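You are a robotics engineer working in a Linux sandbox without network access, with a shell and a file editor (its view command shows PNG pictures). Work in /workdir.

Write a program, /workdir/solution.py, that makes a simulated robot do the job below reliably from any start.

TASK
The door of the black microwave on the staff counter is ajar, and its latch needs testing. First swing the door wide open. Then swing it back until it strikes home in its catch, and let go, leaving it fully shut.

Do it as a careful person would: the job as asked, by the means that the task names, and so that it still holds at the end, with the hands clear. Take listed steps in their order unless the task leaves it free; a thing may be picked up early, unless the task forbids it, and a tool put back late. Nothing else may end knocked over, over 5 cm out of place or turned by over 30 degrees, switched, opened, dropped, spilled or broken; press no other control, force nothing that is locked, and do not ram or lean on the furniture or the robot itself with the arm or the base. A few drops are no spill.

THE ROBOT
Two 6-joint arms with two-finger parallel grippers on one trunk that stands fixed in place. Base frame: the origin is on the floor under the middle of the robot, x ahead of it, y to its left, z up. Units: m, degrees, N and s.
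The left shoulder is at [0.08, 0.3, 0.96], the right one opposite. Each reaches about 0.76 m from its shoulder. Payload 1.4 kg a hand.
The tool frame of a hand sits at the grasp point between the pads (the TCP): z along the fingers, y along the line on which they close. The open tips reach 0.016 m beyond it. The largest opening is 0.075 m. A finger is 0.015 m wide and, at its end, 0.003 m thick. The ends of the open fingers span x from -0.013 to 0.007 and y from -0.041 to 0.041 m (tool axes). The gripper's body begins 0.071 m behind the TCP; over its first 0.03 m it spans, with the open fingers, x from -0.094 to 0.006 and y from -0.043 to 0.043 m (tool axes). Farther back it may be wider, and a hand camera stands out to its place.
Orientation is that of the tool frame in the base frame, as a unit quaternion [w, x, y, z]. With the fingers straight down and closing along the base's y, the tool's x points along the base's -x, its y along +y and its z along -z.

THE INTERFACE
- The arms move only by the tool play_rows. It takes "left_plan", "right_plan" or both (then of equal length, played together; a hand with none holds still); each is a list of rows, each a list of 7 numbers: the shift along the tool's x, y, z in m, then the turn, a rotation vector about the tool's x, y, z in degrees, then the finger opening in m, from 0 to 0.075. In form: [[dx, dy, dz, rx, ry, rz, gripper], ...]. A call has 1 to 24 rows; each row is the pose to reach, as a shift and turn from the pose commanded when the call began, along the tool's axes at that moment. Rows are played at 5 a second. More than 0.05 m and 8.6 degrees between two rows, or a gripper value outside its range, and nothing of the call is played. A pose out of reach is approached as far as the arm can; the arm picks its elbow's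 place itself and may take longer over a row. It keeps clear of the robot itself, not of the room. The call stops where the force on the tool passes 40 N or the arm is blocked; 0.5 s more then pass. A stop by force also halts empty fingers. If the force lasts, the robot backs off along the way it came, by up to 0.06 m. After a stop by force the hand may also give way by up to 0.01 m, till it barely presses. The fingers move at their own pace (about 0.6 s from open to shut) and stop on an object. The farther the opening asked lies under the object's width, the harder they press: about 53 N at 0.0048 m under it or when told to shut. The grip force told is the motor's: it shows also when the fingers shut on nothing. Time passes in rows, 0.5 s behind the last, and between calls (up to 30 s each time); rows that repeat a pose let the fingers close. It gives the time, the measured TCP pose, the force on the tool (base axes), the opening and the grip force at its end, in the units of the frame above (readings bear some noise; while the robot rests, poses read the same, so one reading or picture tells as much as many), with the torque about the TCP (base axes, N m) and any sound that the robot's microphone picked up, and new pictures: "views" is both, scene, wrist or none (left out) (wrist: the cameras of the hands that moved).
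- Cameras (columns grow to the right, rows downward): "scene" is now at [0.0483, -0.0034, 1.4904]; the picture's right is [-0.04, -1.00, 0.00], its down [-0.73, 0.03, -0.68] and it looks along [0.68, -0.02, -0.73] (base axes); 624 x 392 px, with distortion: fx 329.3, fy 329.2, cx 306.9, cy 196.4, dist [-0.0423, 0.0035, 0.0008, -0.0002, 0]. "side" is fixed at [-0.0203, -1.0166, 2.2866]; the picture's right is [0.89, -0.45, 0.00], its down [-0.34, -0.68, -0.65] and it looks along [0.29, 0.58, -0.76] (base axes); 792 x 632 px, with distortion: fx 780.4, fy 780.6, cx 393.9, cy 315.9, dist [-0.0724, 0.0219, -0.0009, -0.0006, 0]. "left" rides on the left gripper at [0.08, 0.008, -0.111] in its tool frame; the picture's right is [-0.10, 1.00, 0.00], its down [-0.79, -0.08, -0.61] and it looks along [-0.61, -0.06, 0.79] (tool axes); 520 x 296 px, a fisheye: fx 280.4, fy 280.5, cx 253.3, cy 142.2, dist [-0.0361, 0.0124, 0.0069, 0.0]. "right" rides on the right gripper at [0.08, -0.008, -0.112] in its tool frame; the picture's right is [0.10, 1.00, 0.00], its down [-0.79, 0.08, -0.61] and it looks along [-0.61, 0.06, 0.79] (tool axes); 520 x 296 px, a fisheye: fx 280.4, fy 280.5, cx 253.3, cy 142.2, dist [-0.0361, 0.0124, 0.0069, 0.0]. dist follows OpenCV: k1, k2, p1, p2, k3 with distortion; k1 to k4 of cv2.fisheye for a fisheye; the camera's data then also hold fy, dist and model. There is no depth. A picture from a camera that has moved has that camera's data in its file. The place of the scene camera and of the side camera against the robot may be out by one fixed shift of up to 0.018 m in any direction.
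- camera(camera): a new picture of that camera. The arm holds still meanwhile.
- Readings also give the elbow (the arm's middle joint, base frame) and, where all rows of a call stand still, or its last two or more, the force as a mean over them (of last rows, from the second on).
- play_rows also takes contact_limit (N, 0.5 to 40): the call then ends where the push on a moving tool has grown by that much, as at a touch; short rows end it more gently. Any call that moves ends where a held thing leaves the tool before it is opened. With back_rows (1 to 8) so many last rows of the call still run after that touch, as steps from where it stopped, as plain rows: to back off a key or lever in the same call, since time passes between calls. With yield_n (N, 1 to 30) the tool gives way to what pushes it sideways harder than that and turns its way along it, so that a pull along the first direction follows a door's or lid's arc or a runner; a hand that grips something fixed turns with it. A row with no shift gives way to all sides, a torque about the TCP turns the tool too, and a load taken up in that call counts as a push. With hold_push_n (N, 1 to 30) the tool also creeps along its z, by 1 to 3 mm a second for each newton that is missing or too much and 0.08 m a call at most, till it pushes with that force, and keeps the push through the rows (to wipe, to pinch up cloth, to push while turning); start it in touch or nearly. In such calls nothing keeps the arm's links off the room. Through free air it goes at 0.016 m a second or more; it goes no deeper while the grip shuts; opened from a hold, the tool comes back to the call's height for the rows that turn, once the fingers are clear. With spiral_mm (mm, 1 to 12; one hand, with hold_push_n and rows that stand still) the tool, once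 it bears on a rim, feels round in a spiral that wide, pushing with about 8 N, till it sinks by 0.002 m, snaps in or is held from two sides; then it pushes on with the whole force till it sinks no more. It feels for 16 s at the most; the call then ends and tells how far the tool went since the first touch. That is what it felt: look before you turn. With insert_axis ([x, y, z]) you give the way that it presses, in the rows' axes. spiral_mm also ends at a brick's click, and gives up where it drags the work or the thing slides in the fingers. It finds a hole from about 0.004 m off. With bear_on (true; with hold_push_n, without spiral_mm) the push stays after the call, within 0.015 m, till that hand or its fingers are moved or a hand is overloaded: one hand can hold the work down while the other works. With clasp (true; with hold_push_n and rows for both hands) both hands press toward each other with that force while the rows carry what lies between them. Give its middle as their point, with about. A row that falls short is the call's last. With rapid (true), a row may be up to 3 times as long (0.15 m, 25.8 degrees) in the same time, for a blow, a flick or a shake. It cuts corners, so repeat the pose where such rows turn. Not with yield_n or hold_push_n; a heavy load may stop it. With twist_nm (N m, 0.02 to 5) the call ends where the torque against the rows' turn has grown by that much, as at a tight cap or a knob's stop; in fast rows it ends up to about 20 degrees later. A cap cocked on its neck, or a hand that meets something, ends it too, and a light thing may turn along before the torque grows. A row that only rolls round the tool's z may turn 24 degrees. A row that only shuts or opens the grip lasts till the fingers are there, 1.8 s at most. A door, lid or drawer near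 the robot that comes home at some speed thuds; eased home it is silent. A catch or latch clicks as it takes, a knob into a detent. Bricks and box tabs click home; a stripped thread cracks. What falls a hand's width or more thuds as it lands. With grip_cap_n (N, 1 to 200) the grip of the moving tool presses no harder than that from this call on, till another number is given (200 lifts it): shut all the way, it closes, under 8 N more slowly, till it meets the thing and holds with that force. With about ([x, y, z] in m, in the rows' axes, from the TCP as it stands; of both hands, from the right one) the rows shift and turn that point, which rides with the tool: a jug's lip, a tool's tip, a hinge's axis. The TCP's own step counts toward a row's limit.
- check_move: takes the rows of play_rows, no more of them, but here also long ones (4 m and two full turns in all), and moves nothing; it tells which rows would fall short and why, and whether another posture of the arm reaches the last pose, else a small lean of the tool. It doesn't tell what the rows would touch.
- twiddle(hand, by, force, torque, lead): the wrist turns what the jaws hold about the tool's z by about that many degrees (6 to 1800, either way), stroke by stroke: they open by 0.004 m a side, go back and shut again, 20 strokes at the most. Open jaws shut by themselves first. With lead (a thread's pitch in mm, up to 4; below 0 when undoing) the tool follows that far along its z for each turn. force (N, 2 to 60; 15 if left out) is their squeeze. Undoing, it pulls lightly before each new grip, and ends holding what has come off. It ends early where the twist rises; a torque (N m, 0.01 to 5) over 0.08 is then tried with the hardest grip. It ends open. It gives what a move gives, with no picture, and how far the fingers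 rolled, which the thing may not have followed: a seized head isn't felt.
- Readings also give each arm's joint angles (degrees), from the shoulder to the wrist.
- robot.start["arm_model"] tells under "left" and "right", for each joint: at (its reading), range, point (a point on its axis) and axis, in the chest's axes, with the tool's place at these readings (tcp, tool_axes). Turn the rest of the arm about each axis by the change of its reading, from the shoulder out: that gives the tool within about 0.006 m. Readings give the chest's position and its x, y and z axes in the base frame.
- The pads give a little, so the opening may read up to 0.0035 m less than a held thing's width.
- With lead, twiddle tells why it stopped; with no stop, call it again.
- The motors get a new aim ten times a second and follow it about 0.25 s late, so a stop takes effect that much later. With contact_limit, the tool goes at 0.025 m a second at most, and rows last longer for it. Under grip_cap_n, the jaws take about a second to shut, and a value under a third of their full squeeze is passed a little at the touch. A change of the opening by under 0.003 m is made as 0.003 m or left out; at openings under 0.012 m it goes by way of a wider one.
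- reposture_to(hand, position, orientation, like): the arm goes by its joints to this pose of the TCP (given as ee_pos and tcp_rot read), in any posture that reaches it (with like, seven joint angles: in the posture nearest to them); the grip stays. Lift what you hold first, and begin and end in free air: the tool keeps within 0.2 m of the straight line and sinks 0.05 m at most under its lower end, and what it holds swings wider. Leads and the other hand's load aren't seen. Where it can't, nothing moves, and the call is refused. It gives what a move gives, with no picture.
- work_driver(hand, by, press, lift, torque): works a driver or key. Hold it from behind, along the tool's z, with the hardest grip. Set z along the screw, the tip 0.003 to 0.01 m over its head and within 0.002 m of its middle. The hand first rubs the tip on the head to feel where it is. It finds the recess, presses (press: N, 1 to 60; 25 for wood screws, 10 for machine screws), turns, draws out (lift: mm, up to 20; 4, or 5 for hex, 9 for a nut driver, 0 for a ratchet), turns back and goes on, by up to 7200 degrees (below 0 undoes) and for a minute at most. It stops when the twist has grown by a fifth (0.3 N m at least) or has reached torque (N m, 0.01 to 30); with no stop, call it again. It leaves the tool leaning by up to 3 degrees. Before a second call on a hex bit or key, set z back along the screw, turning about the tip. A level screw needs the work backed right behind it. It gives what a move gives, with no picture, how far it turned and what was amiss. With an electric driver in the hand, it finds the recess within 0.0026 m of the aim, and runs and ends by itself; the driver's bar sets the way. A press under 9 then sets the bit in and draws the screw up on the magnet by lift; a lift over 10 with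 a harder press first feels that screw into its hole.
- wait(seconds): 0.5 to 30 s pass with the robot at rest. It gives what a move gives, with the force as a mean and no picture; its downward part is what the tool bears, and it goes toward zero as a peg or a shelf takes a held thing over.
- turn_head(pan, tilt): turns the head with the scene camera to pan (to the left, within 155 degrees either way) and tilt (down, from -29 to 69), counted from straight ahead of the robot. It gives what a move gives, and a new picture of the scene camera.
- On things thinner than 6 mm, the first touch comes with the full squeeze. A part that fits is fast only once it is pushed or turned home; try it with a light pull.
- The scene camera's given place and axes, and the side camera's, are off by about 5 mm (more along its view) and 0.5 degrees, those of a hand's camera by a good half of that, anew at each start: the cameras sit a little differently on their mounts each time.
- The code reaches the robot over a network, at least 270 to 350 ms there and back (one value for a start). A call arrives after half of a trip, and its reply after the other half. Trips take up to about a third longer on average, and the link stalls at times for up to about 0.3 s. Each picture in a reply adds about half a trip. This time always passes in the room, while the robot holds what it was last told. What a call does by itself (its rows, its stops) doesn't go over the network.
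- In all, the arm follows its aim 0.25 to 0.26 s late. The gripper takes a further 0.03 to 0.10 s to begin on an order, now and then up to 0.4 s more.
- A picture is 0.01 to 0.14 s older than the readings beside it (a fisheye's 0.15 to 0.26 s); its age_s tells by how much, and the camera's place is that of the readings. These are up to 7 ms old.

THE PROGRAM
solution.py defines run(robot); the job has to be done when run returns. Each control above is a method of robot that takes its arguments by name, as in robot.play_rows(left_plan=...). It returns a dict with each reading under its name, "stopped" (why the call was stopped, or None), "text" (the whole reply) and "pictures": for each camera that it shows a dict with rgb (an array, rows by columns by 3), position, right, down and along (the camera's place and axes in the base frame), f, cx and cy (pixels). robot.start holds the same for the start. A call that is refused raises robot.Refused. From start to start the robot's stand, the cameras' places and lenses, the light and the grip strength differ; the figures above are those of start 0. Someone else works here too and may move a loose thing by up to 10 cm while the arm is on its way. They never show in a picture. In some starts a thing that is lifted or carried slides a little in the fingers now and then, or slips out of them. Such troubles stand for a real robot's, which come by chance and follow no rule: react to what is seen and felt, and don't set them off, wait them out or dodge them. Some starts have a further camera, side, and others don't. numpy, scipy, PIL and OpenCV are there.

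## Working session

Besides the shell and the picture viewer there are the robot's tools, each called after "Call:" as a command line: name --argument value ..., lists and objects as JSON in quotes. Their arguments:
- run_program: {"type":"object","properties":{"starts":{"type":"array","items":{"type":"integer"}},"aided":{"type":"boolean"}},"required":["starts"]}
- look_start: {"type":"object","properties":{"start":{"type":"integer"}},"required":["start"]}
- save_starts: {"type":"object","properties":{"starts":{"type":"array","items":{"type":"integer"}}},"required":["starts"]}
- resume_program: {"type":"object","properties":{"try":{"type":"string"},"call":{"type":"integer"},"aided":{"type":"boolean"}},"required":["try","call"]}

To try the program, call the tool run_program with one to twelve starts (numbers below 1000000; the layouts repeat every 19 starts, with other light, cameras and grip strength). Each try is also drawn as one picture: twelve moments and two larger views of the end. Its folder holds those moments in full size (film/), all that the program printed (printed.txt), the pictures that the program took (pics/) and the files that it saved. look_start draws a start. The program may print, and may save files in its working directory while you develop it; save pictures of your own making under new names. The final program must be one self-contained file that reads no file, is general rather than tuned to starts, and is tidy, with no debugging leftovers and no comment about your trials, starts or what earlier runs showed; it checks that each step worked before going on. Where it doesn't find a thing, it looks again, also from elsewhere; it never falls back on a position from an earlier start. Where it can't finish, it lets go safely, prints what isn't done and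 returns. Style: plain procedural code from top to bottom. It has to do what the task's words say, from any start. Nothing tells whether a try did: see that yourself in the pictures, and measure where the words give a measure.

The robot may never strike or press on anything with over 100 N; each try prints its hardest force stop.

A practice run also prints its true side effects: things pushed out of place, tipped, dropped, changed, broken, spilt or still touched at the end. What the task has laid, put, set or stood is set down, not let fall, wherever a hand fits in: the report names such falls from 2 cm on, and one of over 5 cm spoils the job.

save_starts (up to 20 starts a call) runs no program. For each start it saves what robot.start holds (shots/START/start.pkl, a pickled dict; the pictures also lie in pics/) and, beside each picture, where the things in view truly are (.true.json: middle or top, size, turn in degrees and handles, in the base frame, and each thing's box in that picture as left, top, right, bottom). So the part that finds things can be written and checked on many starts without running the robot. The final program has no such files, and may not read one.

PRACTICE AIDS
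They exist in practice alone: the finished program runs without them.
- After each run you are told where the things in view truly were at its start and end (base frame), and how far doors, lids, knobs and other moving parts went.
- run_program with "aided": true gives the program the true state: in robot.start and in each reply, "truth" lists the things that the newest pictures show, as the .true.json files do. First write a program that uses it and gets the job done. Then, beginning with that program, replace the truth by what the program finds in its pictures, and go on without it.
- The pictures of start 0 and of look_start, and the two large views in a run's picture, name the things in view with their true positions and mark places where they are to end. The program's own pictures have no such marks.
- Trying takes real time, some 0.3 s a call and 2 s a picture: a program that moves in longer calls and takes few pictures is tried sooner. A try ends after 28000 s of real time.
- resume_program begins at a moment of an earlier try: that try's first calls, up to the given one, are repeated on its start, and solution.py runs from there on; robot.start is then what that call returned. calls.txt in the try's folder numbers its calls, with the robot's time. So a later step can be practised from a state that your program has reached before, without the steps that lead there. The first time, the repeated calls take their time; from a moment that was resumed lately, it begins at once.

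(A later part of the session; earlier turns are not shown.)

Call:
run_program --starts '[1900,1901,1902,3803,3804,3815,57006,57007,57016,190009,190010,190018]'

```text
start 1900: the program ran to its end; ended at 112 s after 59 calls; force stops 0; side effects: none; picture: runs/013_start1900/film.png
truly, at the start (base frame, m): microwave door middle [0.664, -0.16, 1.041], turned to 25.0 degrees (shut 0.0, open 100.0); microwave timer dial middle [0.527, -0.362, 0.997], turned to -0.0 degrees (shut 0.0, open 300.0); microwave power dial middle [0.527, -0.362, 1.094], turned to 180.0 degrees (shut 0.0, open 180.0)
truly, at the end (base frame, m): microwave door middle [0.709, -0.219, 1.041], turned to -0.0 degrees (shut 0.0, open 100.0); microwave timer dial middle [0.527, -0.362, 0.997], turned to -0.0 degrees (shut 0.0, open 300.0); microwave power dial middle [0.527, -0.362, 1.094], turned to 180.0 degrees (shut 0.0, open 180.0)
truly, parts that move: microwave door turns from 0 (shut) to 100 (open) degrees: 25 at the start, -0 to 98.4 on the way, -0 at the end; microwave timer dial turns from 0 (shut) to 300 (open) degrees: -0 at the start, -0 to -0 on the way, -0 at the end; microwave power dial turns from 0 (shut) to 180 (open) degrees: 180 at the start, 180 to 180 on the way, 180 at the end; microwave turntable turns from 0 (shut) to 90 (open) degrees: 0 at the start, 0 to 0 on the way, 0 at the end
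The door stands wide open at 97 degrees.
The door has clicked home and is shut; the hands are clear.

start 1901: the program ran to its end; ended at 111 s after 60 calls; force stops 0; side effects: none; picture: runs/013_start1901/film.png
truly, at the start (base frame, m): microwave door middle [0.699, -0.054, 1.041], turned to 25.0 degrees (shut 0.0, open 100.0); microwave timer dial middle [0.562, -0.256, 0.997], turned to -0.0 degrees (shut 0.0, open 300.0); microwave power dial middle [0.562, -0.256, 1.094], turned to 180.0 degrees (shut 0.0, open 180.0)
truly, at the end (base frame, m): microwave door middle [0.744, -0.113, 1.041], turned to -0.0 degrees (shut 0.0, open 100.0); microwave timer dial middle [0.562, -0.256, 0.997], turned to -0.0 degrees (shut 0.0, open 300.0); microwave power dial middle [0.562, -0.256, 1.094], turned to 180.0 degrees (shut 0.0, open 180.0)
truly, parts that move: microwave door turns from 0 (shut) to 100 (open) degrees: 25 at the start, -0 to 96.6 on the way, -0 at the end; microwave timer dial turns from 0 (shut) to 300 (open) degrees: -0 at the start, -0 to -0 on the way, -0 at the end; microwave power dial turns from 0 (shut) to 180 (open) degrees: 180 at the start, 180 to 180 on the way, 180 at the end; microwave turntable turns from 0 (shut) to 90 (open) degrees: 0 at the start, 0 to 0 on the way, 0 at the end
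The door stands wide open at 96 degrees.
The door has clicked home and is shut; the hands are clear.

start 1902: the program ran to its end; ended at 114 s after 60 calls; force stops 0; side effects: none; picture: runs/013_start1902/film.png
truly, at the start (base frame, m): microwave door middle [0.664, -0.089, 1.041], turned to 25.0 degrees (shut 0.0, open 100.0); microwave timer dial middle [0.527, -0.291, 0.997], turned to -0.0 degrees (shut 0.0, open 300.0); microwave power dial middle [0.527, -0.291, 1.094], turned to 180.0 degrees (shut 0.0, open 180.0)
truly, at the end (base frame, m): microwave door middle [0.709, -0.148, 1.041], turned to -0.0 degrees (shut 0.0, open 100.0); microwave timer dial middle [0.527, -0.291, 0.997], turned to -0.0 degrees (shut 0.0, open 300.0); microwave power dial middle [0.527, -0.291, 1.094], turned to 180.0 degrees (shut 0.0, open 180.0)
truly, parts that move: microwave door turns from 0 (shut) to 100 (open) degrees: 25 at the start, -0 to 95.8 on the way, -0 at the end; microwave timer dial turns from 0 (shut) to 300 (open) degrees: -0 at the start, -0 to -0 on the way, -0 at the end; microwave power dial turns from 0 (shut) to 180 (open) degrees: 180 at the start, 180 to 180 on the way, 180 at the end; microwave turntable turns from 0 (shut) to 90 (open) degrees: 0 at the start, 0 to 0 on the way, 0 at the end
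The door stands wide open at 95 degrees.
The door has clicked home and is shut; the hands are clear.

start 3803: the program ran to its end; ended at 115 s after 60 calls; force stops 0; side effects: none; picture: runs/013_start3803/film.png
truly, at the start (base frame, m): microwave door middle [0.664, -0.16, 1.041], turned to 25.0 degrees (shut 0.0, open 100.0); microwave timer dial middle [0.527, -0.362, 0.997], turned to -0.0 degrees (shut 0.0, open 300.0); microwave power dial middle [0.527, -0.362, 1.094], turned to 180.0 degrees (shut 0.0, open 180.0)
truly, at the end (base frame, m): microwave door middle [0.709, -0.219, 1.041], turned to -0.0 degrees (shut 0.0, open 100.0); microwave timer dial middle [0.527, -0.362, 0.997], turned to -0.0 degrees (shut 0.0, open 300.0); microwave power dial middle [0.527, -0.362, 1.094], turned to 180.0 degrees (shut 0.0, open 180.0)
truly, parts that move: microwave door turns from 0 (shut) to 100 (open) degrees: 25 at the start, -0 to 96.4 on the way, -0 at the end; microwave timer dial turns from 0 (shut) to 300 (open) degrees: -0 at the start, -0 to -0 on the way, -0 at the end; microwave power dial turns from 0 (shut) to 180 (open) degrees: 180 at the start, 180 to 180 on the way, 180 at the end; microwave turntable turns from 0 (shut) to 90 (open) degrees: 0 at the start, 0 to 0 on the way, 0 at the end
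The door stands wide open at 95 degrees.
The door has clicked home and is shut; the hands are clear.

start 3804: the program ran to its end; ended at 108 s after 60 calls; force stops 1, the hardest at 40 N; side effects: none; picture: runs/013_start3804/film.png
truly, at the start (base frame, m): microwave door middle [0.699, -0.054, 1.041], turned to 25.0 degrees (shut 0.0, open 100.0); microwave timer dial middle [0.562, -0.256, 0.997], turned to -0.0 degrees (shut 0.0, open 300.0); microwave power dial middle [0.562, -0.256, 1.094], turned to 180.0 degrees (shut 0.0, open 180.0)
truly, at the end (base frame, m): microwave door middle [0.744, -0.113, 1.041], turned to -0.0 degrees (shut 0.0, open 100.0); microwave timer dial middle [0.562, -0.256, 0.997], turned to -0.0 degrees (shut 0.0, open 300.0); microwave power dial middle [0.562, -0.256, 1.094], turned to 180.0 degrees (shut 0.0, open 180.0)
truly, parts that move: microwave door turns from 0 (shut) to 100 (open) degrees: 25 at the start, -0 to 97.2 on the way, -0 at the end; microwave timer dial turns from 0 (shut) to 300 (open) degrees: -0 at the start, -0 to -0 on the way, -0 at the end; microwave power dial turns from 0 (shut) to 180 (open) degrees: 180 at the start, 180 to 180 on the way, 180 at the end; microwave turntable turns from 0 (shut) to 90 (open) degrees: 0 at the start, 0 to 0 on the way, 0 at the end
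The door stands wide open at 96 degrees.
The door has clicked home and is shut; the hands are clear.

start 3815: the program ran to its end; ended at 111 s after 60 calls; force stops 0; side effects: none; picture: runs/013_start3815/film.png
truly, at the start (base frame, m): microwave door middle [0.664, -0.089, 1.041], turned to 25.0 degrees (shut 0.0, open 100.0); microwave timer dial middle [0.527, -0.291, 0.997], turned to -0.0 degrees (shut 0.0, open 300.0); microwave power dial middle [0.527, -0.291, 1.094], turned to 180.0 degrees (shut 0.0, open 180.0)
truly, at the end (base frame, m): microwave door middle [0.709, -0.148, 1.041], turned to -0.0 degrees (shut 0.0, open 100.0); microwave timer dial middle [0.527, -0.291, 0.997], turned to -0.0 degrees (shut 0.0, open 300.0); microwave power dial middle [0.527, -0.291, 1.094], turned to 180.0 degrees (shut 0.0, open 180.0)
truly, parts that move: microwave door turns from 0 (shut) to 100 (open) degrees: 25 at the start, -0 to 95 on the way, -0 at the end; microwave timer dial turns from 0 (shut) to 300 (open) degrees: -0 at the start, -0 to -0 on the way, -0 at the end; microwave power dial turns from 0 (shut) to 180 (open) degrees: 180 at the start, 180 to 180 on the way, 180 at the end; microwave turntable turns from 0 (shut) to 90 (open) degrees: 0 at the start, 0 to 0 on the way, 0 at the end
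The door stands wide open at 94 degrees.
The door has clicked home and is shut; the hands are clear.

start 57006: the program ran to its end; ended at 109 s after 60 calls; force stops 0; side effects: none; picture: runs/013_start57006/film.png
truly, at the start (base frame, m): microwave door middle [0.664, -0.16, 1.041], turned to 25.0 degrees (shut 0.0, open 100.0); microwave timer dial middle [0.527, -0.362, 0.997], turned to -0.0 degrees (shut 0.0, open 300.0); microwave power dial middle [0.527, -0.362, 1.094], turned to 180.0 degrees (shut 0.0, open 180.0)
truly, at the end (base frame, m): microwave door middle [0.709, -0.219, 1.041], turned to -0.0 degrees (shut 0.0, open 100.0); microwave timer dial middle [0.527, -0.362, 0.997], turned to -0.0 degrees (shut 0.0, open 300.0); microwave power dial middle [0.527, -0.362, 1.094], turned to 180.0 degrees (shut 0.0, open 180.0)
truly, parts that move: microwave door turns from 0 (shut) to 100 (open) degrees: 25 at the start, -0 to 95.2 on the way, -0 at the end; microwave timer dial turns from 0 (shut) to 300 (open) degrees: -0 at the start, -0 to -0 on the way, -0 at the end; microwave power dial turns from 0 (shut) to 180 (open) degrees: 180 at the start, 180 to 180 on the way, 180 at the end; microwave turntable turns from 0 (shut) to 90 (open) degrees: 0 at the start, 0 to 0 on the way, 0 at the end
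The door stands wide open at 94 degrees.
The door has clicked home and is shut; the hands are clear.

start 57007: the program ran to its end; ended at 107 s after 60 calls; force stops 0; side effects: none; picture: runs/013_start57007/film.png
truly, at the start (base frame, m): microwave door middle [0.699, -0.054, 1.041], turned to 25.0 degrees (shut 0.0, open 100.0); microwave timer dial middle [0.562, -0.256, 0.997], turned to -0.0 degrees (shut 0.0, open 300.0); microwave power dial middle [0.562, -0.256, 1.094], turned to 180.0 degrees (shut 0.0, open 180.0)
truly, at the end (base frame, m): microwave door middle [0.744, -0.113, 1.041], turned to -0.0 degrees (shut 0.0, open 100.0); microwave timer dial middle [0.562, -0.256, 0.997], turned to -0.0 degrees (shut 0.0, open 300.0); microwave power dial middle [0.562, -0.256, 1.094], turned to 180.0 degrees (shut 0.0, open 180.0)
truly, parts that move: microwave door turns from 0 (shut) to 100 (open) degrees: 25 at the start, -0 to 98.2 on the way, -0 at the end; microwave timer dial turns from 0 (shut) to 300 (open) degrees: -0 at the start, -0 to -0 on the way, -0 at the end; microwave power dial turns from 0 (shut) to 180 (open) degrees: 180 at the start, 180 to 180 on the way, 180 at the end; microwave turntable turns from 0 (shut) to 90 (open) degrees: 0 at the start, 0 to 0 on the way, 0 at the end
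The door stands wide open at 96 degrees.
The door has clicked home and is shut; the hands are clear.

start 57016: the program ran to its end; ended at 111 s after 60 calls; force stops 0; side effects: none; picture: runs/013_start57016/film.png
truly, at the start (base frame, m): microwave door middle [0.664, -0.089, 1.041], turned to 25.0 degrees (shut 0.0, open 100.0); microwave timer dial middle [0.527, -0.291, 0.997], turned to -0.0 degrees (shut 0.0, open 300.0); microwave power dial middle [0.527, -0.291, 1.094], turned to 180.0 degrees (shut 0.0, open 180.0)
truly, at the end (base frame, m): microwave door middle [0.709, -0.148, 1.041], turned to -0.0 degrees (shut 0.0, open 100.0); microwave timer dial middle [0.527, -0.291, 0.997], turned to -0.0 degrees (shut 0.0, open 300.0); microwave power dial middle [0.527, -0.291, 1.094], turned to 180.0 degrees (shut 0.0, open 180.0)
truly, parts that move: microwave door turns from 0 (shut) to 100 (open) degrees: 25 at the start, -0 to 95.8 on the way, -0 at the end; microwave timer dial turns from 0 (shut) to 300 (open) degrees: -0 at the start, -0 to -0 on the way, -0 at the end; microwave power dial turns from 0 (shut) to 180 (open) degrees: 180 at the start, 180 to 180 on the way, 180 at the end; microwave turntable turns from 0 (shut) to 90 (open) degrees: 0 at the start, 0 to 0 on the way, 0 at the end
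The door stands wide open at 95 degrees.
The door has clicked home and is shut; the hands are clear.

start 190009: the program ran to its end; ended at 112 s after 60 calls; force stops 0; side effects: none; picture: runs/013_start190009/film.png
truly, at the start (base frame, m): microwave door middle [0.664, -0.16, 1.041], turned to 25.0 degrees (shut 0.0, open 100.0); microwave timer dial middle [0.527, -0.362, 0.997], turned to -0.0 degrees (shut 0.0, open 300.0); microwave power dial middle [0.527, -0.362, 1.094], turned to 180.0 degrees (shut 0.0, open 180.0)
truly, at the end (base frame, m): microwave door middle [0.709, -0.219, 1.041], turned to -0.0 degrees (shut 0.0, open 100.0); microwave timer dial middle [0.527, -0.362, 0.997], turned to -0.0 degrees (shut 0.0, open 300.0); microwave power dial middle [0.527, -0.362, 1.094], turned to 180.0 degrees (shut 0.0, open 180.0)
truly, parts that move: microwave door turns from 0 (shut) to 100 (open) degrees: 25 at the start, -0 to 95.4 on the way, -0 at the end; microwave timer dial turns from 0 (shut) to 300 (open) degrees: -0 at the start, -0 to -0 on the way, -0 at the end; microwave power dial turns from 0 (shut) to 180 (open) degrees: 180 at the start, 180 to 180 on the way, 180 at the end; microwave turntable turns from 0 (shut) to 90 (open) degrees: 0 at the start, 0 to 0 on the way, 0 at the end
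The door stands wide open at 95 degrees.
The door has clicked home and is shut; the hands are clear.

start 190010: the program ran to its end; ended at 112 s after 60 calls; force stops 0; side effects: none; picture: runs/013_start190010/film.png
truly, at the start (base frame, m): microwave door middle [0.699, -0.054, 1.041], turned to 25.0 degrees (shut 0.0, open 100.0); microwave timer dial middle [0.562, -0.256, 0.997], turned to -0.0 degrees (shut 0.0, open 300.0); microwave power dial middle [0.562, -0.256, 1.094], turned to 180.0 degrees (shut 0.0, open 180.0)
truly, at the end (base frame, m): microwave door middle [0.744, -0.113, 1.041], turned to -0.0 degrees (shut 0.0, open 100.0); microwave timer dial middle [0.562, -0.256, 0.997], turned to -0.0 degrees (shut 0.0, open 300.0); microwave power dial middle [0.562, -0.256, 1.094], turned to 180.0 degrees (shut 0.0, open 180.0)
truly, parts that move: microwave door turns from 0 (shut) to 100 (open) degrees: 25 at the start, -0 to 96.5 on the way, -0 at the end; microwave timer dial turns from 0 (shut) to 300 (open) degrees: -0 at the start, -0 to -0 on the way, -0 at the end; microwave power dial turns from 0 (shut) to 180 (open) degrees: 180 at the start, 180 to 180 on the way, 180 at the end; microwave turntable turns from 0 (shut) to 90 (open) degrees: 0 at the start, 0 to 0 on the way, 0 at the end
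The door stands wide open at 95 degrees.
The door has clicked home and is shut; the hands are clear.

start 190018: the program ran to its end; ended at 111 s after 60 calls; force stops 0; side effects: none; picture: runs/013_start190018/film.png
truly, at the start (base frame, m): microwave door middle [0.664, -0.089, 1.041], turned to 25.0 degrees (shut 0.0, open 100.0); microwave timer dial middle [0.527, -0.291, 0.997], turned to -0.0 degrees (shut 0.0, open 300.0); microwave power dial middle [0.527, -0.291, 1.094], turned to 180.0 degrees (shut 0.0, open 180.0)
truly, at the end (base frame, m): microwave door middle [0.709, -0.148, 1.041], turned to -0.0 degrees (shut 0.0, open 100.0); microwave timer dial middle [0.527, -0.291, 0.997], turned to -0.0 degrees (shut 0.0, open 300.0); microwave power dial middle [0.527, -0.291, 1.094], turned to 180.0 degrees (shut 0.0, open 180.0)
truly, parts that move: microwave door turns from 0 (shut) to 100 (open) degrees: 25 at the start, -0 to 95.6 on the way, -0 at the end; microwave timer dial turns from 0 (shut) to 300 (open) degrees: -0 at the start, -0 to -0 on the way, -0 at the end; microwave power dial turns from 0 (shut) to 180 (open) degrees: 180 at the start, 180 to 180 on the way, 180 at the end; microwave turntable turns from 0 (shut) to 90 (open) degrees: 0 at the start, 0 to 0 on the way, 0 at the end
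The door stands wide open at 95 degrees.
The door has clicked home and is shut; the hands are clear.
```

```bash
cd /workdir/runs; grep -n -i "stop" 013_start3804/calls.txt | cut -c1-260; tail -n 9 013_start3804/calls.txt | cut -c1-200
```

```text
52 91.9 s play_rows
53 94.5 s play_rows
54 96.4 s play_rows
55 97.4 s play_rows
56 98.8 s play_rows
57 102.0 s play_rows
58 106.0 s play_rows
59 107.2 s wait
60 107.5 s camera
```

View /workdir/runs/013_start3804/film.png

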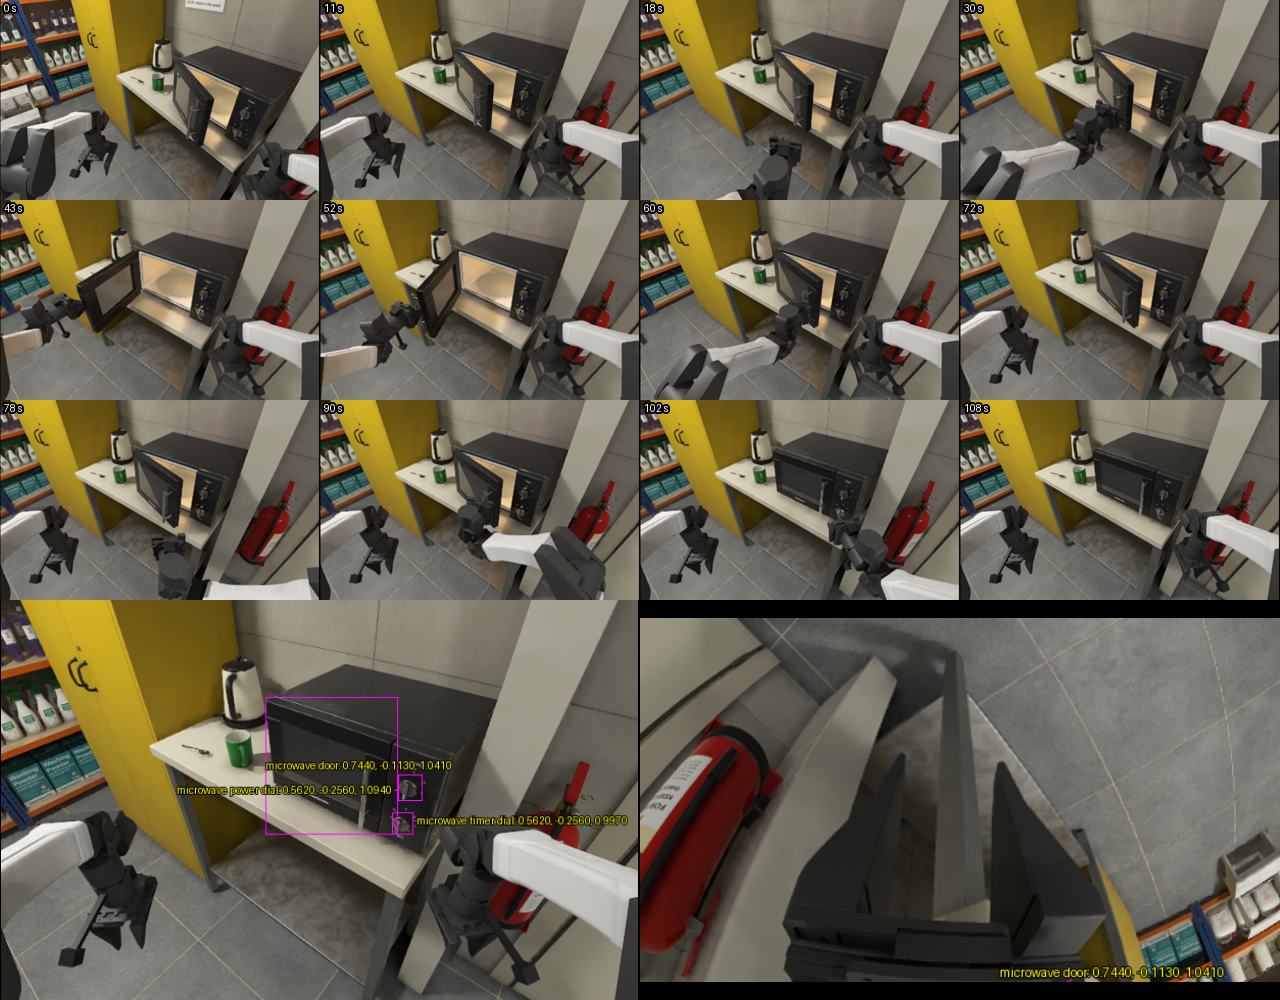

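```bash
cd /workdir/dev; cat main.py wrap.py > ../solution.py
```

```text
(no output)
```

Call:
run_program --starts '[3804]' --aided true

```text
start 3804: the program ran to its end; ended at 108 s after 60 calls; force stops 0; side effects: none; picture: runs/014_start3804/film.png
truly, at the start (base frame, m): microwave door middle [0.699, -0.054, 1.041], turned to 25.0 degrees (shut 0.0, open 100.0); microwave timer dial middle [0.562, -0.256, 0.997], turned to -0.0 degrees (shut 0.0, open 300.0); microwave power dial middle [0.562, -0.256, 1.094], turned to 180.0 degrees (shut 0.0, open 180.0)
truly, at the end (base frame, m): microwave door middle [0.744, -0.113, 1.041], turned to -0.0 degrees (shut 0.0, open 100.0); microwave timer dial middle [0.562, -0.256, 0.997], turned to -0.0 degrees (shut 0.0, open 300.0); microwave power dial middle [0.562, -0.256, 1.094], turned to 180.0 degrees (shut 0.0, open 180.0)
truly, parts that move: microwave door turns from 0 (shut) to 100 (open) degrees: 25 at the start, -0 to 96.9 on the way, -0 at the end; microwave timer dial turns from 0 (shut) to 300 (open) degrees: -0 at the start, -0 to -0 on the way, -0 at the end; microwave power dial turns from 0 (shut) to 180 (open) degrees: 180 at the start, 180 to 180 on the way, 180 at the end; microwave turntable turns from 0 (shut) to 90 (open) degrees: 0 at the start, 0 to 0 on the way, 0 at the end
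The door stands wide open at 96 degrees.
The door has clicked home and is shut; the hands are clear.
```

```bash
cd /workdir; cp dev/main.py solution.py; grep -B3 -A1 -E "stopped|click" runs/014_start3804/dev.txt | cut -c1-330; cmp solution.py runs/013_start3804/solution.py && echo same
```

```text
      dev [-1.6 -1.3 -1.2] [-0.  -0.1  0.2] spare 0.062 planned 16.6
# 53 play_rows r 94.3 F [-1.4, -1.8, 0.9] gap 0.0118 26.4 q [38, 30, 0, 100, -39, 156, 3] [17.3] []
      dev [-1.4 -0.3 -0.4] [-0.4 -0.1  0.2] spare 0.062 planned 16.6
# 54 play_rows r 96.3 F [-8.5, 3.9, 0.5] gap 0.0115 24.8 q [21, 23, 0, 110, -43, 121, 2] [-0.0] ['heard: click']
      dev [-0.2  3.5 -6.4] [ 2.5  0.1 -0.1] spare 0.174 planned 18.0
same
```

```bash
cd /workdir; cat > solution.py <<'EOF'
def run(robot):
    print([l for l in robot.start["text"].split("\n") if not l.startswith(("left", "chest", "head"))])
EOF
```

```text
(no output)
```

Call:
resume_program --try "013_start3804" --call 54

```text
start 3804: the program ran to its end; ended at 97 s after 0 calls; force stops 1, the hardest at 40 N; side effects: microwave door is still touched; picture: runs/015_start3804/film.png
truly, at the start (base frame, m): microwave door middle [0.699, -0.054, 1.041], turned to 25.0 degrees (shut 0.0, open 100.0); microwave timer dial middle [0.562, -0.256, 0.997], turned to -0.0 degrees (shut 0.0, open 300.0); microwave power dial middle [0.562, -0.256, 1.094], turned to 180.0 degrees (shut 0.0, open 180.0)
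truly, at the end (base frame, m): microwave door middle [0.744, -0.113, 1.041], turned to -0.0 degrees (shut 0.0, open 100.0); microwave timer dial middle [0.562, -0.256, 0.997], turned to -0.0 degrees (shut 0.0, open 300.0); microwave power dial middle [0.562, -0.256, 1.094], turned to 180.0 degrees (shut 0.0, open 180.0); microwave turntable middle [0.855, -0.236, 0.948], turned to 0.0 degrees (shut 0.0, open 90.0)
truly, parts that move: microwave door turns from 0 (shut) to 100 (open) degrees: 25 at the start, -0 to 97.2 on the way, -0 at the end; microwave timer dial turns from 0 (shut) to 300 (open) degrees: -0 at the start, -0 to -0 on the way, -0 at the end; microwave power dial turns from 0 (shut) to 180 (open) degrees: 180 at the start, 180 to 180 on the way, 180 at the end; microwave turntable turns from 0 (shut) to 90 (open) degrees: 0 at the start, 0 to 0 on the way, 0 at the end
['t: 96.4', 'right_ee_pos: [0.6101, -0.1773, 1.0308]', 'right_tcp_rot: [0.704, 0.087, 0.702, -0.064]', 'right_contact_force: [-0.7, 0.3, 0.0]', 'right_torque: [0.07, 0.02, 0.21]', 'right_finger_gap: 0.0115', 'right_grip_force: 26.6', 'right_joint angles: [22.0, 23.6, 0.0, 110.3, -43.9, 124.3, 1.9]', 'right_elbow: [0.1769, -0.2531, 1.2018]', "right joints allow a turn about the tool's z of: [110.0, -120.0]", 'heard: click', 'stops so far: 1, the hardest at 40 N', 'stopped in row 6 (right hand): the force on the tool passed its limit at 40 N (the readings are from after the stop); the commanded pose is now the measured one']
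```

```bash
cd /workdir; cp dev/main.py solution.py; cmp solution.py runs/013_start3804/solution.py && echo "clean program restored"
```

```text
clean program restored
```

Call:
run_program --starts '[271828,314159,424242,500001,612345,700700,777777,808080,864213,901234,950001,999983]'

```text
start 271828: the program ran to its end; ended at 113 s after 60 calls; force stops 0; side effects: none; picture: runs/016_start271828/film.png
truly, at the start (base frame, m): microwave door middle [0.664, -0.089, 1.041], turned to 25.0 degrees (shut 0.0, open 100.0); microwave timer dial middle [0.527, -0.291, 0.997], turned to -0.0 degrees (shut 0.0, open 300.0); microwave power dial middle [0.527, -0.291, 1.094], turned to 180.0 degrees (shut 0.0, open 180.0)
truly, at the end (base frame, m): microwave door middle [0.709, -0.148, 1.041], turned to -0.0 degrees (shut 0.0, open 100.0); microwave timer dial middle [0.527, -0.291, 0.997], turned to -0.0 degrees (shut 0.0, open 300.0); microwave power dial middle [0.527, -0.291, 1.094], turned to 180.0 degrees (shut 0.0, open 180.0)
truly, parts that move: microwave door turns from 0 (shut) to 100 (open) degrees: 25 at the start, -0 to 95.9 on the way, -0 at the end; microwave timer dial turns from 0 (shut) to 300 (open) degrees: -0 at the start, -0 to -0 on the way, -0 at the end; microwave power dial turns from 0 (shut) to 180 (open) degrees: 180 at the start, 180 to 180 on the way, 180 at the end; microwave turntable turns from 0 (shut) to 90 (open) degrees: 0 at the start, 0 to 0 on the way, 0 at the end
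The door stands wide open at 95 degrees.
The door has clicked home and is shut; the hands are clear.

start 314159: the program ran to its end; ended at 115 s after 60 calls; force stops 0; side effects: none; picture: runs/016_start314159/film.png
truly, at the start (base frame, m): microwave door middle [0.664, -0.089, 1.041], turned to 25.0 degrees (shut 0.0, open 100.0); microwave timer dial middle [0.527, -0.291, 0.997], turned to -0.0 degrees (shut 0.0, open 300.0); microwave power dial middle [0.527, -0.291, 1.094], turned to 180.0 degrees (shut 0.0, open 180.0)
truly, at the end (base frame, m): microwave door middle [0.709, -0.148, 1.041], turned to -0.0 degrees (shut 0.0, open 100.0); microwave timer dial middle [0.527, -0.291, 0.997], turned to -0.0 degrees (shut 0.0, open 300.0); microwave power dial middle [0.527, -0.291, 1.094], turned to 180.0 degrees (shut 0.0, open 180.0)
truly, parts that move: microwave door turns from 0 (shut) to 100 (open) degrees: 25 at the start, -0 to 95.9 on the way, -0 at the end; microwave timer dial turns from 0 (shut) to 300 (open) degrees: -0 at the start, -0 to -0 on the way, -0 at the end; microwave power dial turns from 0 (shut) to 180 (open) degrees: 180 at the start, 180 to 180 on the way, 180 at the end; microwave turntable turns from 0 (shut) to 90 (open) degrees: 0 at the start, 0 to 0 on the way, 0 at the end
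The door stands wide open at 95 degrees.
The door has clicked home and is shut; the hands are clear.

start 424242: the program ran to its end; ended at 117 s after 60 calls; force stops 0; side effects: none; picture: runs/016_start424242/film.png
truly, at the start (base frame, m): microwave door middle [0.699, -0.054, 1.041], turned to 25.0 degrees (shut 0.0, open 100.0); microwave timer dial middle [0.562, -0.256, 0.997], turned to -0.0 degrees (shut 0.0, open 300.0); microwave power dial middle [0.562, -0.256, 1.094], turned to 180.0 degrees (shut 0.0, open 180.0)
truly, at the end (base frame, m): microwave door middle [0.744, -0.113, 1.041], turned to -0.0 degrees (shut 0.0, open 100.0); microwave timer dial middle [0.562, -0.256, 0.997], turned to -0.0 degrees (shut 0.0, open 300.0); microwave power dial middle [0.562, -0.256, 1.094], turned to 180.0 degrees (shut 0.0, open 180.0)
truly, parts that move: microwave door turns from 0 (shut) to 100 (open) degrees: 25 at the start, -0 to 96.9 on the way, -0 at the end; microwave timer dial turns from 0 (shut) to 300 (open) degrees: -0 at the start, -0 to -0 on the way, -0 at the end; microwave power dial turns from 0 (shut) to 180 (open) degrees: 180 at the start, 180 to 180 on the way, 180 at the end; microwave turntable turns from 0 (shut) to 90 (open) degrees: 0 at the start, 0 to 0 on the way, 0 at the end
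The door stands wide open at 96 degrees.
The door has clicked home and is shut; the hands are clear.

start 500001: the program ran to its end; ended at 112 s after 60 calls; force stops 0; side effects: none; picture: runs/016_start500001/film.png
truly, at the start (base frame, m): microwave door middle [0.664, -0.089, 1.041], turned to 25.0 degrees (shut 0.0, open 100.0); microwave timer dial middle [0.527, -0.291, 0.997], turned to -0.0 degrees (shut 0.0, open 300.0); microwave power dial middle [0.527, -0.291, 1.094], turned to 180.0 degrees (shut 0.0, open 180.0)
truly, at the end (base frame, m): microwave door middle [0.709, -0.148, 1.041], turned to -0.0 degrees (shut 0.0, open 100.0); microwave timer dial middle [0.527, -0.291, 0.997], turned to -0.0 degrees (shut 0.0, open 300.0); microwave power dial middle [0.527, -0.291, 1.094], turned to 180.0 degrees (shut 0.0, open 180.0)
truly, parts that move: microwave door turns from 0 (shut) to 100 (open) degrees: 25 at the start, -0 to 96.9 on the way, -0 at the end; microwave timer dial turns from 0 (shut) to 300 (open) degrees: -0 at the start, -0 to -0 on the way, -0 at the end; microwave power dial turns from 0 (shut) to 180 (open) degrees: 180 at the start, 180 to 180 on the way, 180 at the end; microwave turntable turns from 0 (shut) to 90 (open) degrees: 0 at the start, 0 to 0 on the way, 0 at the end
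The door stands wide open at 96 degrees.
The door has clicked home and is shut; the hands are clear.

start 612345: the program ran to its end; ended at 114 s after 60 calls; force stops 1, the hardest at 40 N; side effects: none; picture: runs/016_start612345/film.png
truly, at the start (base frame, m): microwave door middle [0.664, -0.089, 1.041], turned to 25.0 degrees (shut 0.0, open 100.0); microwave timer dial middle [0.527, -0.291, 0.997], turned to -0.0 degrees (shut 0.0, open 300.0); microwave power dial middle [0.527, -0.291, 1.094], turned to 180.0 degrees (shut 0.0, open 180.0)
truly, at the end (base frame, m): microwave door middle [0.709, -0.148, 1.041], turned to 0.0 degrees (shut 0.0, open 100.0); microwave timer dial middle [0.527, -0.291, 0.997], turned to -0.0 degrees (shut 0.0, open 300.0); microwave power dial middle [0.527, -0.291, 1.094], turned to 180.0 degrees (shut 0.0, open 180.0)
truly, parts that move: microwave door turns from 0 (shut) to 100 (open) degrees: 25 at the start, -0 to 97.1 on the way, 0 at the end; microwave timer dial turns from 0 (shut) to 300 (open) degrees: -0 at the start, -0 to -0 on the way, -0 at the end; microwave power dial turns from 0 (shut) to 180 (open) degrees: 180 at the start, 180 to 180 on the way, 180 at the end; microwave turntable turns from 0 (shut) to 90 (open) degrees: 0 at the start, 0 to 0 on the way, 0 at the end
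The door stands wide open at 96 degrees.
The door has clicked home and is shut; the hands are clear.

start 700700: the program ran to its end; ended at 116 s after 59 calls; force stops 0; side effects: none; picture: runs/016_start700700/film.png
truly, at the start (base frame, m): microwave door middle [0.664, -0.089, 1.041], turned to 25.0 degrees (shut 0.0, open 100.0); microwave timer dial middle [0.527, -0.291, 0.997], turned to -0.0 degrees (shut 0.0, open 300.0); microwave power dial middle [0.527, -0.291, 1.094], turned to 180.0 degrees (shut 0.0, open 180.0)
truly, at the end (base frame, m): microwave door middle [0.709, -0.148, 1.041], turned to -0.0 degrees (shut 0.0, open 100.0); microwave timer dial middle [0.527, -0.291, 0.997], turned to -0.0 degrees (shut 0.0, open 300.0); microwave power dial middle [0.527, -0.291, 1.094], turned to 180.0 degrees (shut 0.0, open 180.0)
truly, parts that move: microwave door turns from 0 (shut) to 100 (open) degrees: 25 at the start, -0 to 96.5 on the way, -0 at the end; microwave timer dial turns from 0 (shut) to 300 (open) degrees: -0 at the start, -0 to -0 on the way, -0 at the end; microwave power dial turns from 0 (shut) to 180 (open) degrees: 180 at the start, 180 to 180 on the way, 180 at the end; microwave turntable turns from 0 (shut) to 90 (open) degrees: 0 at the start, 0 to 0 on the way, 0 at the end
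The door stands wide open at 96 degrees.
The door has clicked home and is shut; the hands are clear.

start 777777: the program ran to its end; ended at 113 s after 60 calls; force stops 1, the hardest at 40 N; side effects: none; picture: runs/016_start777777/film.png
truly, at the start (base frame, m): microwave door middle [0.664, -0.089, 1.041], turned to 25.0 degrees (shut 0.0, open 100.0); microwave timer dial middle [0.527, -0.291, 0.997], turned to -0.0 degrees (shut 0.0, open 300.0); microwave power dial middle [0.527, -0.291, 1.094], turned to 180.0 degrees (shut 0.0, open 180.0)
truly, at the end (base frame, m): microwave door middle [0.709, -0.148, 1.041], turned to -0.0 degrees (shut 0.0, open 100.0); microwave timer dial middle [0.527, -0.291, 0.997], turned to -0.0 degrees (shut 0.0, open 300.0); microwave power dial middle [0.527, -0.291, 1.094], turned to 180.0 degrees (shut 0.0, open 180.0)
truly, parts that move: microwave door turns from 0 (shut) to 100 (open) degrees: 25 at the start, -0 to 96.5 on the way, -0 at the end; microwave timer dial turns from 0 (shut) to 300 (open) degrees: -0 at the start, -0 to -0 on the way, -0 at the end; microwave power dial turns from 0 (shut) to 180 (open) degrees: 180 at the start, 180 to 180 on the way, 180 at the end; microwave turntable turns from 0 (shut) to 90 (open) degrees: 0 at the start, 0 to 0 on the way, 0 at the end
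The door stands wide open at 95 degrees.
The door has clicked home and is shut; the hands are clear.

start 808080: the program ran to its end; ended at 111 s after 60 calls; force stops 0; side effects: none; picture: runs/016_start808080/film.png
truly, at the start (base frame, m): microwave door middle [0.699, -0.054, 1.041], turned to 25.0 degrees (shut 0.0, open 100.0); microwave timer dial middle [0.562, -0.256, 0.997], turned to -0.0 degrees (shut 0.0, open 300.0); microwave power dial middle [0.562, -0.256, 1.094], turned to 180.0 degrees (shut 0.0, open 180.0)
truly, at the end (base frame, m): microwave door middle [0.744, -0.113, 1.041], turned to -0.0 degrees (shut 0.0, open 100.0); microwave timer dial middle [0.562, -0.256, 0.997], turned to -0.0 degrees (shut 0.0, open 300.0); microwave power dial middle [0.562, -0.256, 1.094], turned to 180.0 degrees (shut 0.0, open 180.0)
truly, parts that move: microwave door turns from 0 (shut) to 100 (open) degrees: 25 at the start, -0 to 96.7 on the way, -0 at the end; microwave timer dial turns from 0 (shut) to 300 (open) degrees: -0 at the start, -0 to -0 on the way, -0 at the end; microwave power dial turns from 0 (shut) to 180 (open) degrees: 180 at the start, 180 to 180 on the way, 180 at the end; microwave turntable turns from 0 (shut) to 90 (open) degrees: 0 at the start, 0 to 0 on the way, 0 at the end
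The door stands wide open at 96 degrees.
The door has clicked home and is shut; the hands are clear.

start 864213: the program ran to its end; ended at 114 s after 60 calls; force stops 0; side effects: none; picture: runs/016_start864213/film.png
truly, at the start (base frame, m): microwave door middle [0.664, -0.089, 1.041], turned to 25.0 degrees (shut 0.0, open 100.0); microwave timer dial middle [0.527, -0.291, 0.997], turned to -0.0 degrees (shut 0.0, open 300.0); microwave power dial middle [0.527, -0.291, 1.094], turned to 180.0 degrees (shut 0.0, open 180.0)
truly, at the end (base frame, m): microwave door middle [0.709, -0.148, 1.041], turned to -0.0 degrees (shut 0.0, open 100.0); microwave timer dial middle [0.527, -0.291, 0.997], turned to -0.0 degrees (shut 0.0, open 300.0); microwave power dial middle [0.527, -0.291, 1.094], turned to 180.0 degrees (shut 0.0, open 180.0)
truly, parts that move: microwave door turns from 0 (shut) to 100 (open) degrees: 25 at the start, -0 to 96.2 on the way, -0 at the end; microwave timer dial turns from 0 (shut) to 300 (open) degrees: -0 at the start, -0 to -0 on the way, -0 at the end; microwave power dial turns from 0 (shut) to 180 (open) degrees: 180 at the start, 180 to 180 on the way, 180 at the end; microwave turntable turns from 0 (shut) to 90 (open) degrees: 0 at the start, 0 to 0 on the way, 0 at the end
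The door stands wide open at 96 degrees.
The door has clicked home and is shut; the hands are clear.

start 901234: the program ran to its end; ended at 112 s after 60 calls; force stops 0; side effects: none; picture: runs/016_start901234/film.png
truly, at the start (base frame, m): microwave door middle [0.699, -0.054, 1.041], turned to 25.0 degrees (shut 0.0, open 100.0); microwave timer dial middle [0.562, -0.256, 0.997], turned to -0.0 degrees (shut 0.0, open 300.0); microwave power dial middle [0.562, -0.256, 1.094], turned to 180.0 degrees (shut 0.0, open 180.0)
truly, at the end (base frame, m): microwave door middle [0.744, -0.113, 1.041], turned to -0.0 degrees (shut 0.0, open 100.0); microwave timer dial middle [0.562, -0.256, 0.997], turned to -0.0 degrees (shut 0.0, open 300.0); microwave power dial middle [0.562, -0.256, 1.094], turned to 180.0 degrees (shut 0.0, open 180.0)
truly, parts that move: microwave door turns from 0 (shut) to 100 (open) degrees: 25 at the start, -0 to 94.9 on the way, -0 at the end; microwave timer dial turns from 0 (shut) to 300 (open) degrees: -0 at the start, -0 to -0 on the way, -0 at the end; microwave power dial turns from 0 (shut) to 180 (open) degrees: 180 at the start, 180 to 180 on the way, 180 at the end; microwave turntable turns from 0 (shut) to 90 (open) degrees: 0 at the start, 0 to 0 on the way, 0 at the end
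The door stands wide open at 94 degrees.
The door has clicked home and is shut; the hands are clear.

start 950001: the program ran to its end; ended at 113 s after 60 calls; force stops 0; side effects: none; picture: runs/016_start950001/film.png
truly, at the start (base frame, m): microwave door middle [0.699, -0.054, 1.041], turned to 25.0 degrees (shut 0.0, open 100.0); microwave timer dial middle [0.562, -0.256, 0.997], turned to -0.0 degrees (shut 0.0, open 300.0); microwave power dial middle [0.562, -0.256, 1.094], turned to 180.0 degrees (shut 0.0, open 180.0)
truly, at the end (base frame, m): microwave door middle [0.744, -0.113, 1.041], turned to -0.0 degrees (shut 0.0, open 100.0); microwave timer dial middle [0.562, -0.256, 0.997], turned to -0.0 degrees (shut 0.0, open 300.0); microwave power dial middle [0.562, -0.256, 1.094], turned to 180.0 degrees (shut 0.0, open 180.0)
truly, parts that move: microwave door turns from 0 (shut) to 100 (open) degrees: 25 at the start, -0 to 97 on the way, -0 at the end; microwave timer dial turns from 0 (shut) to 300 (open) degrees: -0 at the start, -0 to -0 on the way, -0 at the end; microwave power dial turns from 0 (shut) to 180 (open) degrees: 180 at the start, 180 to 180 on the way, 180 at the end; microwave turntable turns from 0 (shut) to 90 (open) degrees: 0 at the start, 0 to 0 on the way, 0 at the end
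The door stands wide open at 96 degrees.
The door has clicked home and is shut; the hands are clear.

start 999983: the program ran to its end; ended at 115 s after 60 calls; force stops 0; side effects: none; picture: runs/016_start999983/film.png
truly, at the start (base frame, m): microwave door middle [0.664, -0.089, 1.041], turned to 25.0 degrees (shut 0.0, open 100.0); microwave timer dial middle [0.527, -0.291, 0.997], turned to -0.0 degrees (shut 0.0, open 300.0); microwave power dial middle [0.527, -0.291, 1.094], turned to 180.0 degrees (shut 0.0, open 180.0)
truly, at the end (base frame, m): microwave door middle [0.709, -0.148, 1.041], turned to -0.0 degrees (shut 0.0, open 100.0); microwave timer dial middle [0.527, -0.291, 0.997], turned to -0.0 degrees (shut 0.0, open 300.0); microwave power dial middle [0.527, -0.291, 1.094], turned to 180.0 degrees (shut 0.0, open 180.0)
truly, parts that move: microwave door turns from 0 (shut) to 100 (open) degrees: 25 at the start, -0 to 96.8 on the way, -0 at the end; microwave timer dial turns from 0 (shut) to 300 (open) degrees: -0 at the start, -0 to -0 on the way, -0 at the end; microwave power dial turns from 0 (shut) to 180 (open) degrees: 180 at the start, 180 to 180 on the way, 180 at the end; microwave turntable turns from 0 (shut) to 90 (open) degrees: 0 at the start, 0 to 0 on the way, 0 at the end
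The door stands wide open at 96 degrees.
The door has clicked home and is shut; the hands are clear.
```

```bash
cd /workdir; cat > solution.py <<'EOF'
def run(robot):
    print([l for l in robot.start["text"].split("\n") if l.startswith(("heard", "stop"))])
EOF
```

```text
(no output)
```

Call:
resume_program --try "016_start612345" --call 54

```text
start 612345: the program ran to its end; ended at 103 s after 0 calls; force stops 1, the hardest at 40 N; side effects: microwave door is still touched; picture: runs/017_start612345/film.png
truly, at the start (base frame, m): microwave door middle [0.664, -0.089, 1.041], turned to 25.0 degrees (shut 0.0, open 100.0); microwave timer dial middle [0.527, -0.291, 0.997], turned to -0.0 degrees (shut 0.0, open 300.0); microwave power dial middle [0.527, -0.291, 1.094], turned to 180.0 degrees (shut 0.0, open 180.0)
truly, at the end (base frame, m): microwave door middle [0.709, -0.148, 1.041], turned to 0.0 degrees (shut 0.0, open 100.0); microwave timer dial middle [0.527, -0.291, 0.997], turned to -0.0 degrees (shut 0.0, open 300.0); microwave power dial middle [0.527, -0.291, 1.094], turned to 180.0 degrees (shut 0.0, open 180.0); microwave turntable middle [0.82, -0.272, 0.948], turned to 0.0 degrees (shut 0.0, open 90.0)
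truly, parts that move: microwave door turns from 0 (shut) to 100 (open) degrees: 25 at the start, -0 to 97.1 on the way, 0 at the end; microwave timer dial turns from 0 (shut) to 300 (open) degrees: -0 at the start, -0 to -0 on the way, -0 at the end; microwave power dial turns from 0 (shut) to 180 (open) degrees: 180 at the start, 180 to 180 on the way, 180 at the end; microwave turntable turns from 0 (shut) to 90 (open) degrees: 0 at the start, 0 to 0 on the way, 0 at the end
['heard: click', 'stops so far: 1, the hardest at 40 N', 'stopped in row 6 (right hand): the force on the tool passed its limit at 40 N (the readings are from after the stop); the commanded pose is now the measured one']
```

Call:
resume_program --try "016_start777777" --call 54

```text
start 777777: the program ran to its end; ended at 102 s after 0 calls; force stops 1, the hardest at 40 N; side effects: microwave door is still touched; picture: runs/018_start777777/film.png
truly, at the start (base frame, m): microwave door middle [0.664, -0.089, 1.041], turned to 25.0 degrees (shut 0.0, open 100.0); microwave timer dial middle [0.527, -0.291, 0.997], turned to -0.0 degrees (shut 0.0, open 300.0); microwave power dial middle [0.527, -0.291, 1.094], turned to 180.0 degrees (shut 0.0, open 180.0)
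truly, at the end (base frame, m): microwave door middle [0.709, -0.148, 1.041], turned to -0.0 degrees (shut 0.0, open 100.0); microwave timer dial middle [0.527, -0.291, 0.997], turned to -0.0 degrees (shut 0.0, open 300.0); microwave power dial middle [0.527, -0.291, 1.094], turned to 180.0 degrees (shut 0.0, open 180.0); microwave turntable middle [0.82, -0.272, 0.948], turned to 0.0 degrees (shut 0.0, open 90.0)
truly, parts that move: microwave door turns from 0 (shut) to 100 (open) degrees: 25 at the start, -0 to 96.5 on the way, -0 at the end; microwave timer dial turns from 0 (shut) to 300 (open) degrees: -0 at the start, -0 to -0 on the way, -0 at the end; microwave power dial turns from 0 (shut) to 180 (open) degrees: 180 at the start, 180 to 180 on the way, 180 at the end; microwave turntable turns from 0 (shut) to 90 (open) degrees: 0 at the start, 0 to 0 on the way, 0 at the end
['heard: click', 'stops so far: 1, the hardest at 40 N', 'stopped in row 6 (right hand): the force on the tool passed its limit at 40 N (the readings are from after the stop); the commanded pose is now the measured one']
```

```bash
cd /workdir; cp dev/main.py solution.py; cmp solution.py runs/016_start777777/solution.py && echo "clean program restored"; grep -nE "open\(|pickle|truth|dprint" solution.py
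```

```text
clean program restored
```

View /workdir/runs/016_start777777/film.png

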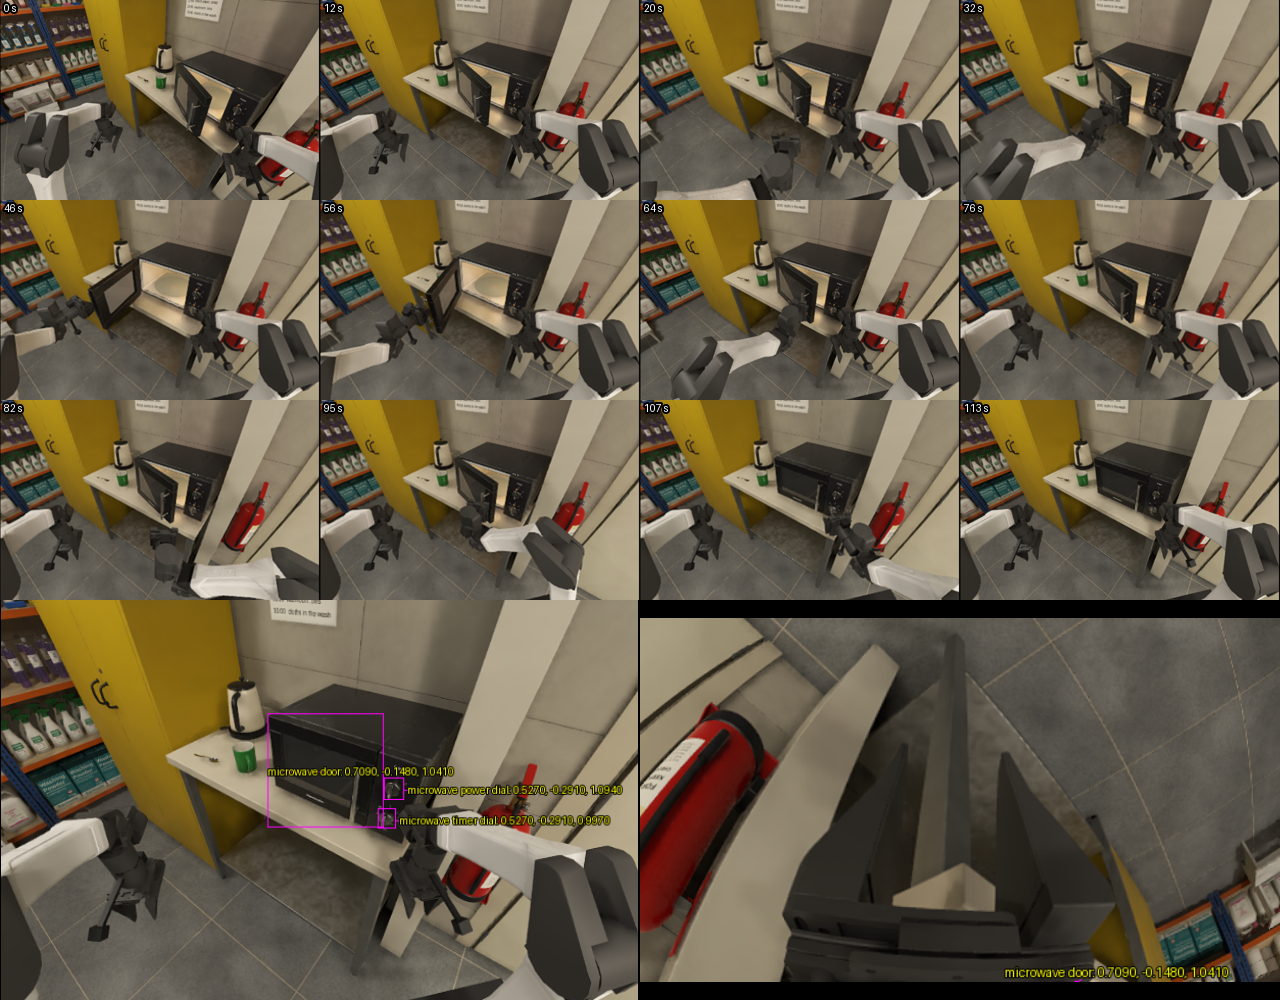

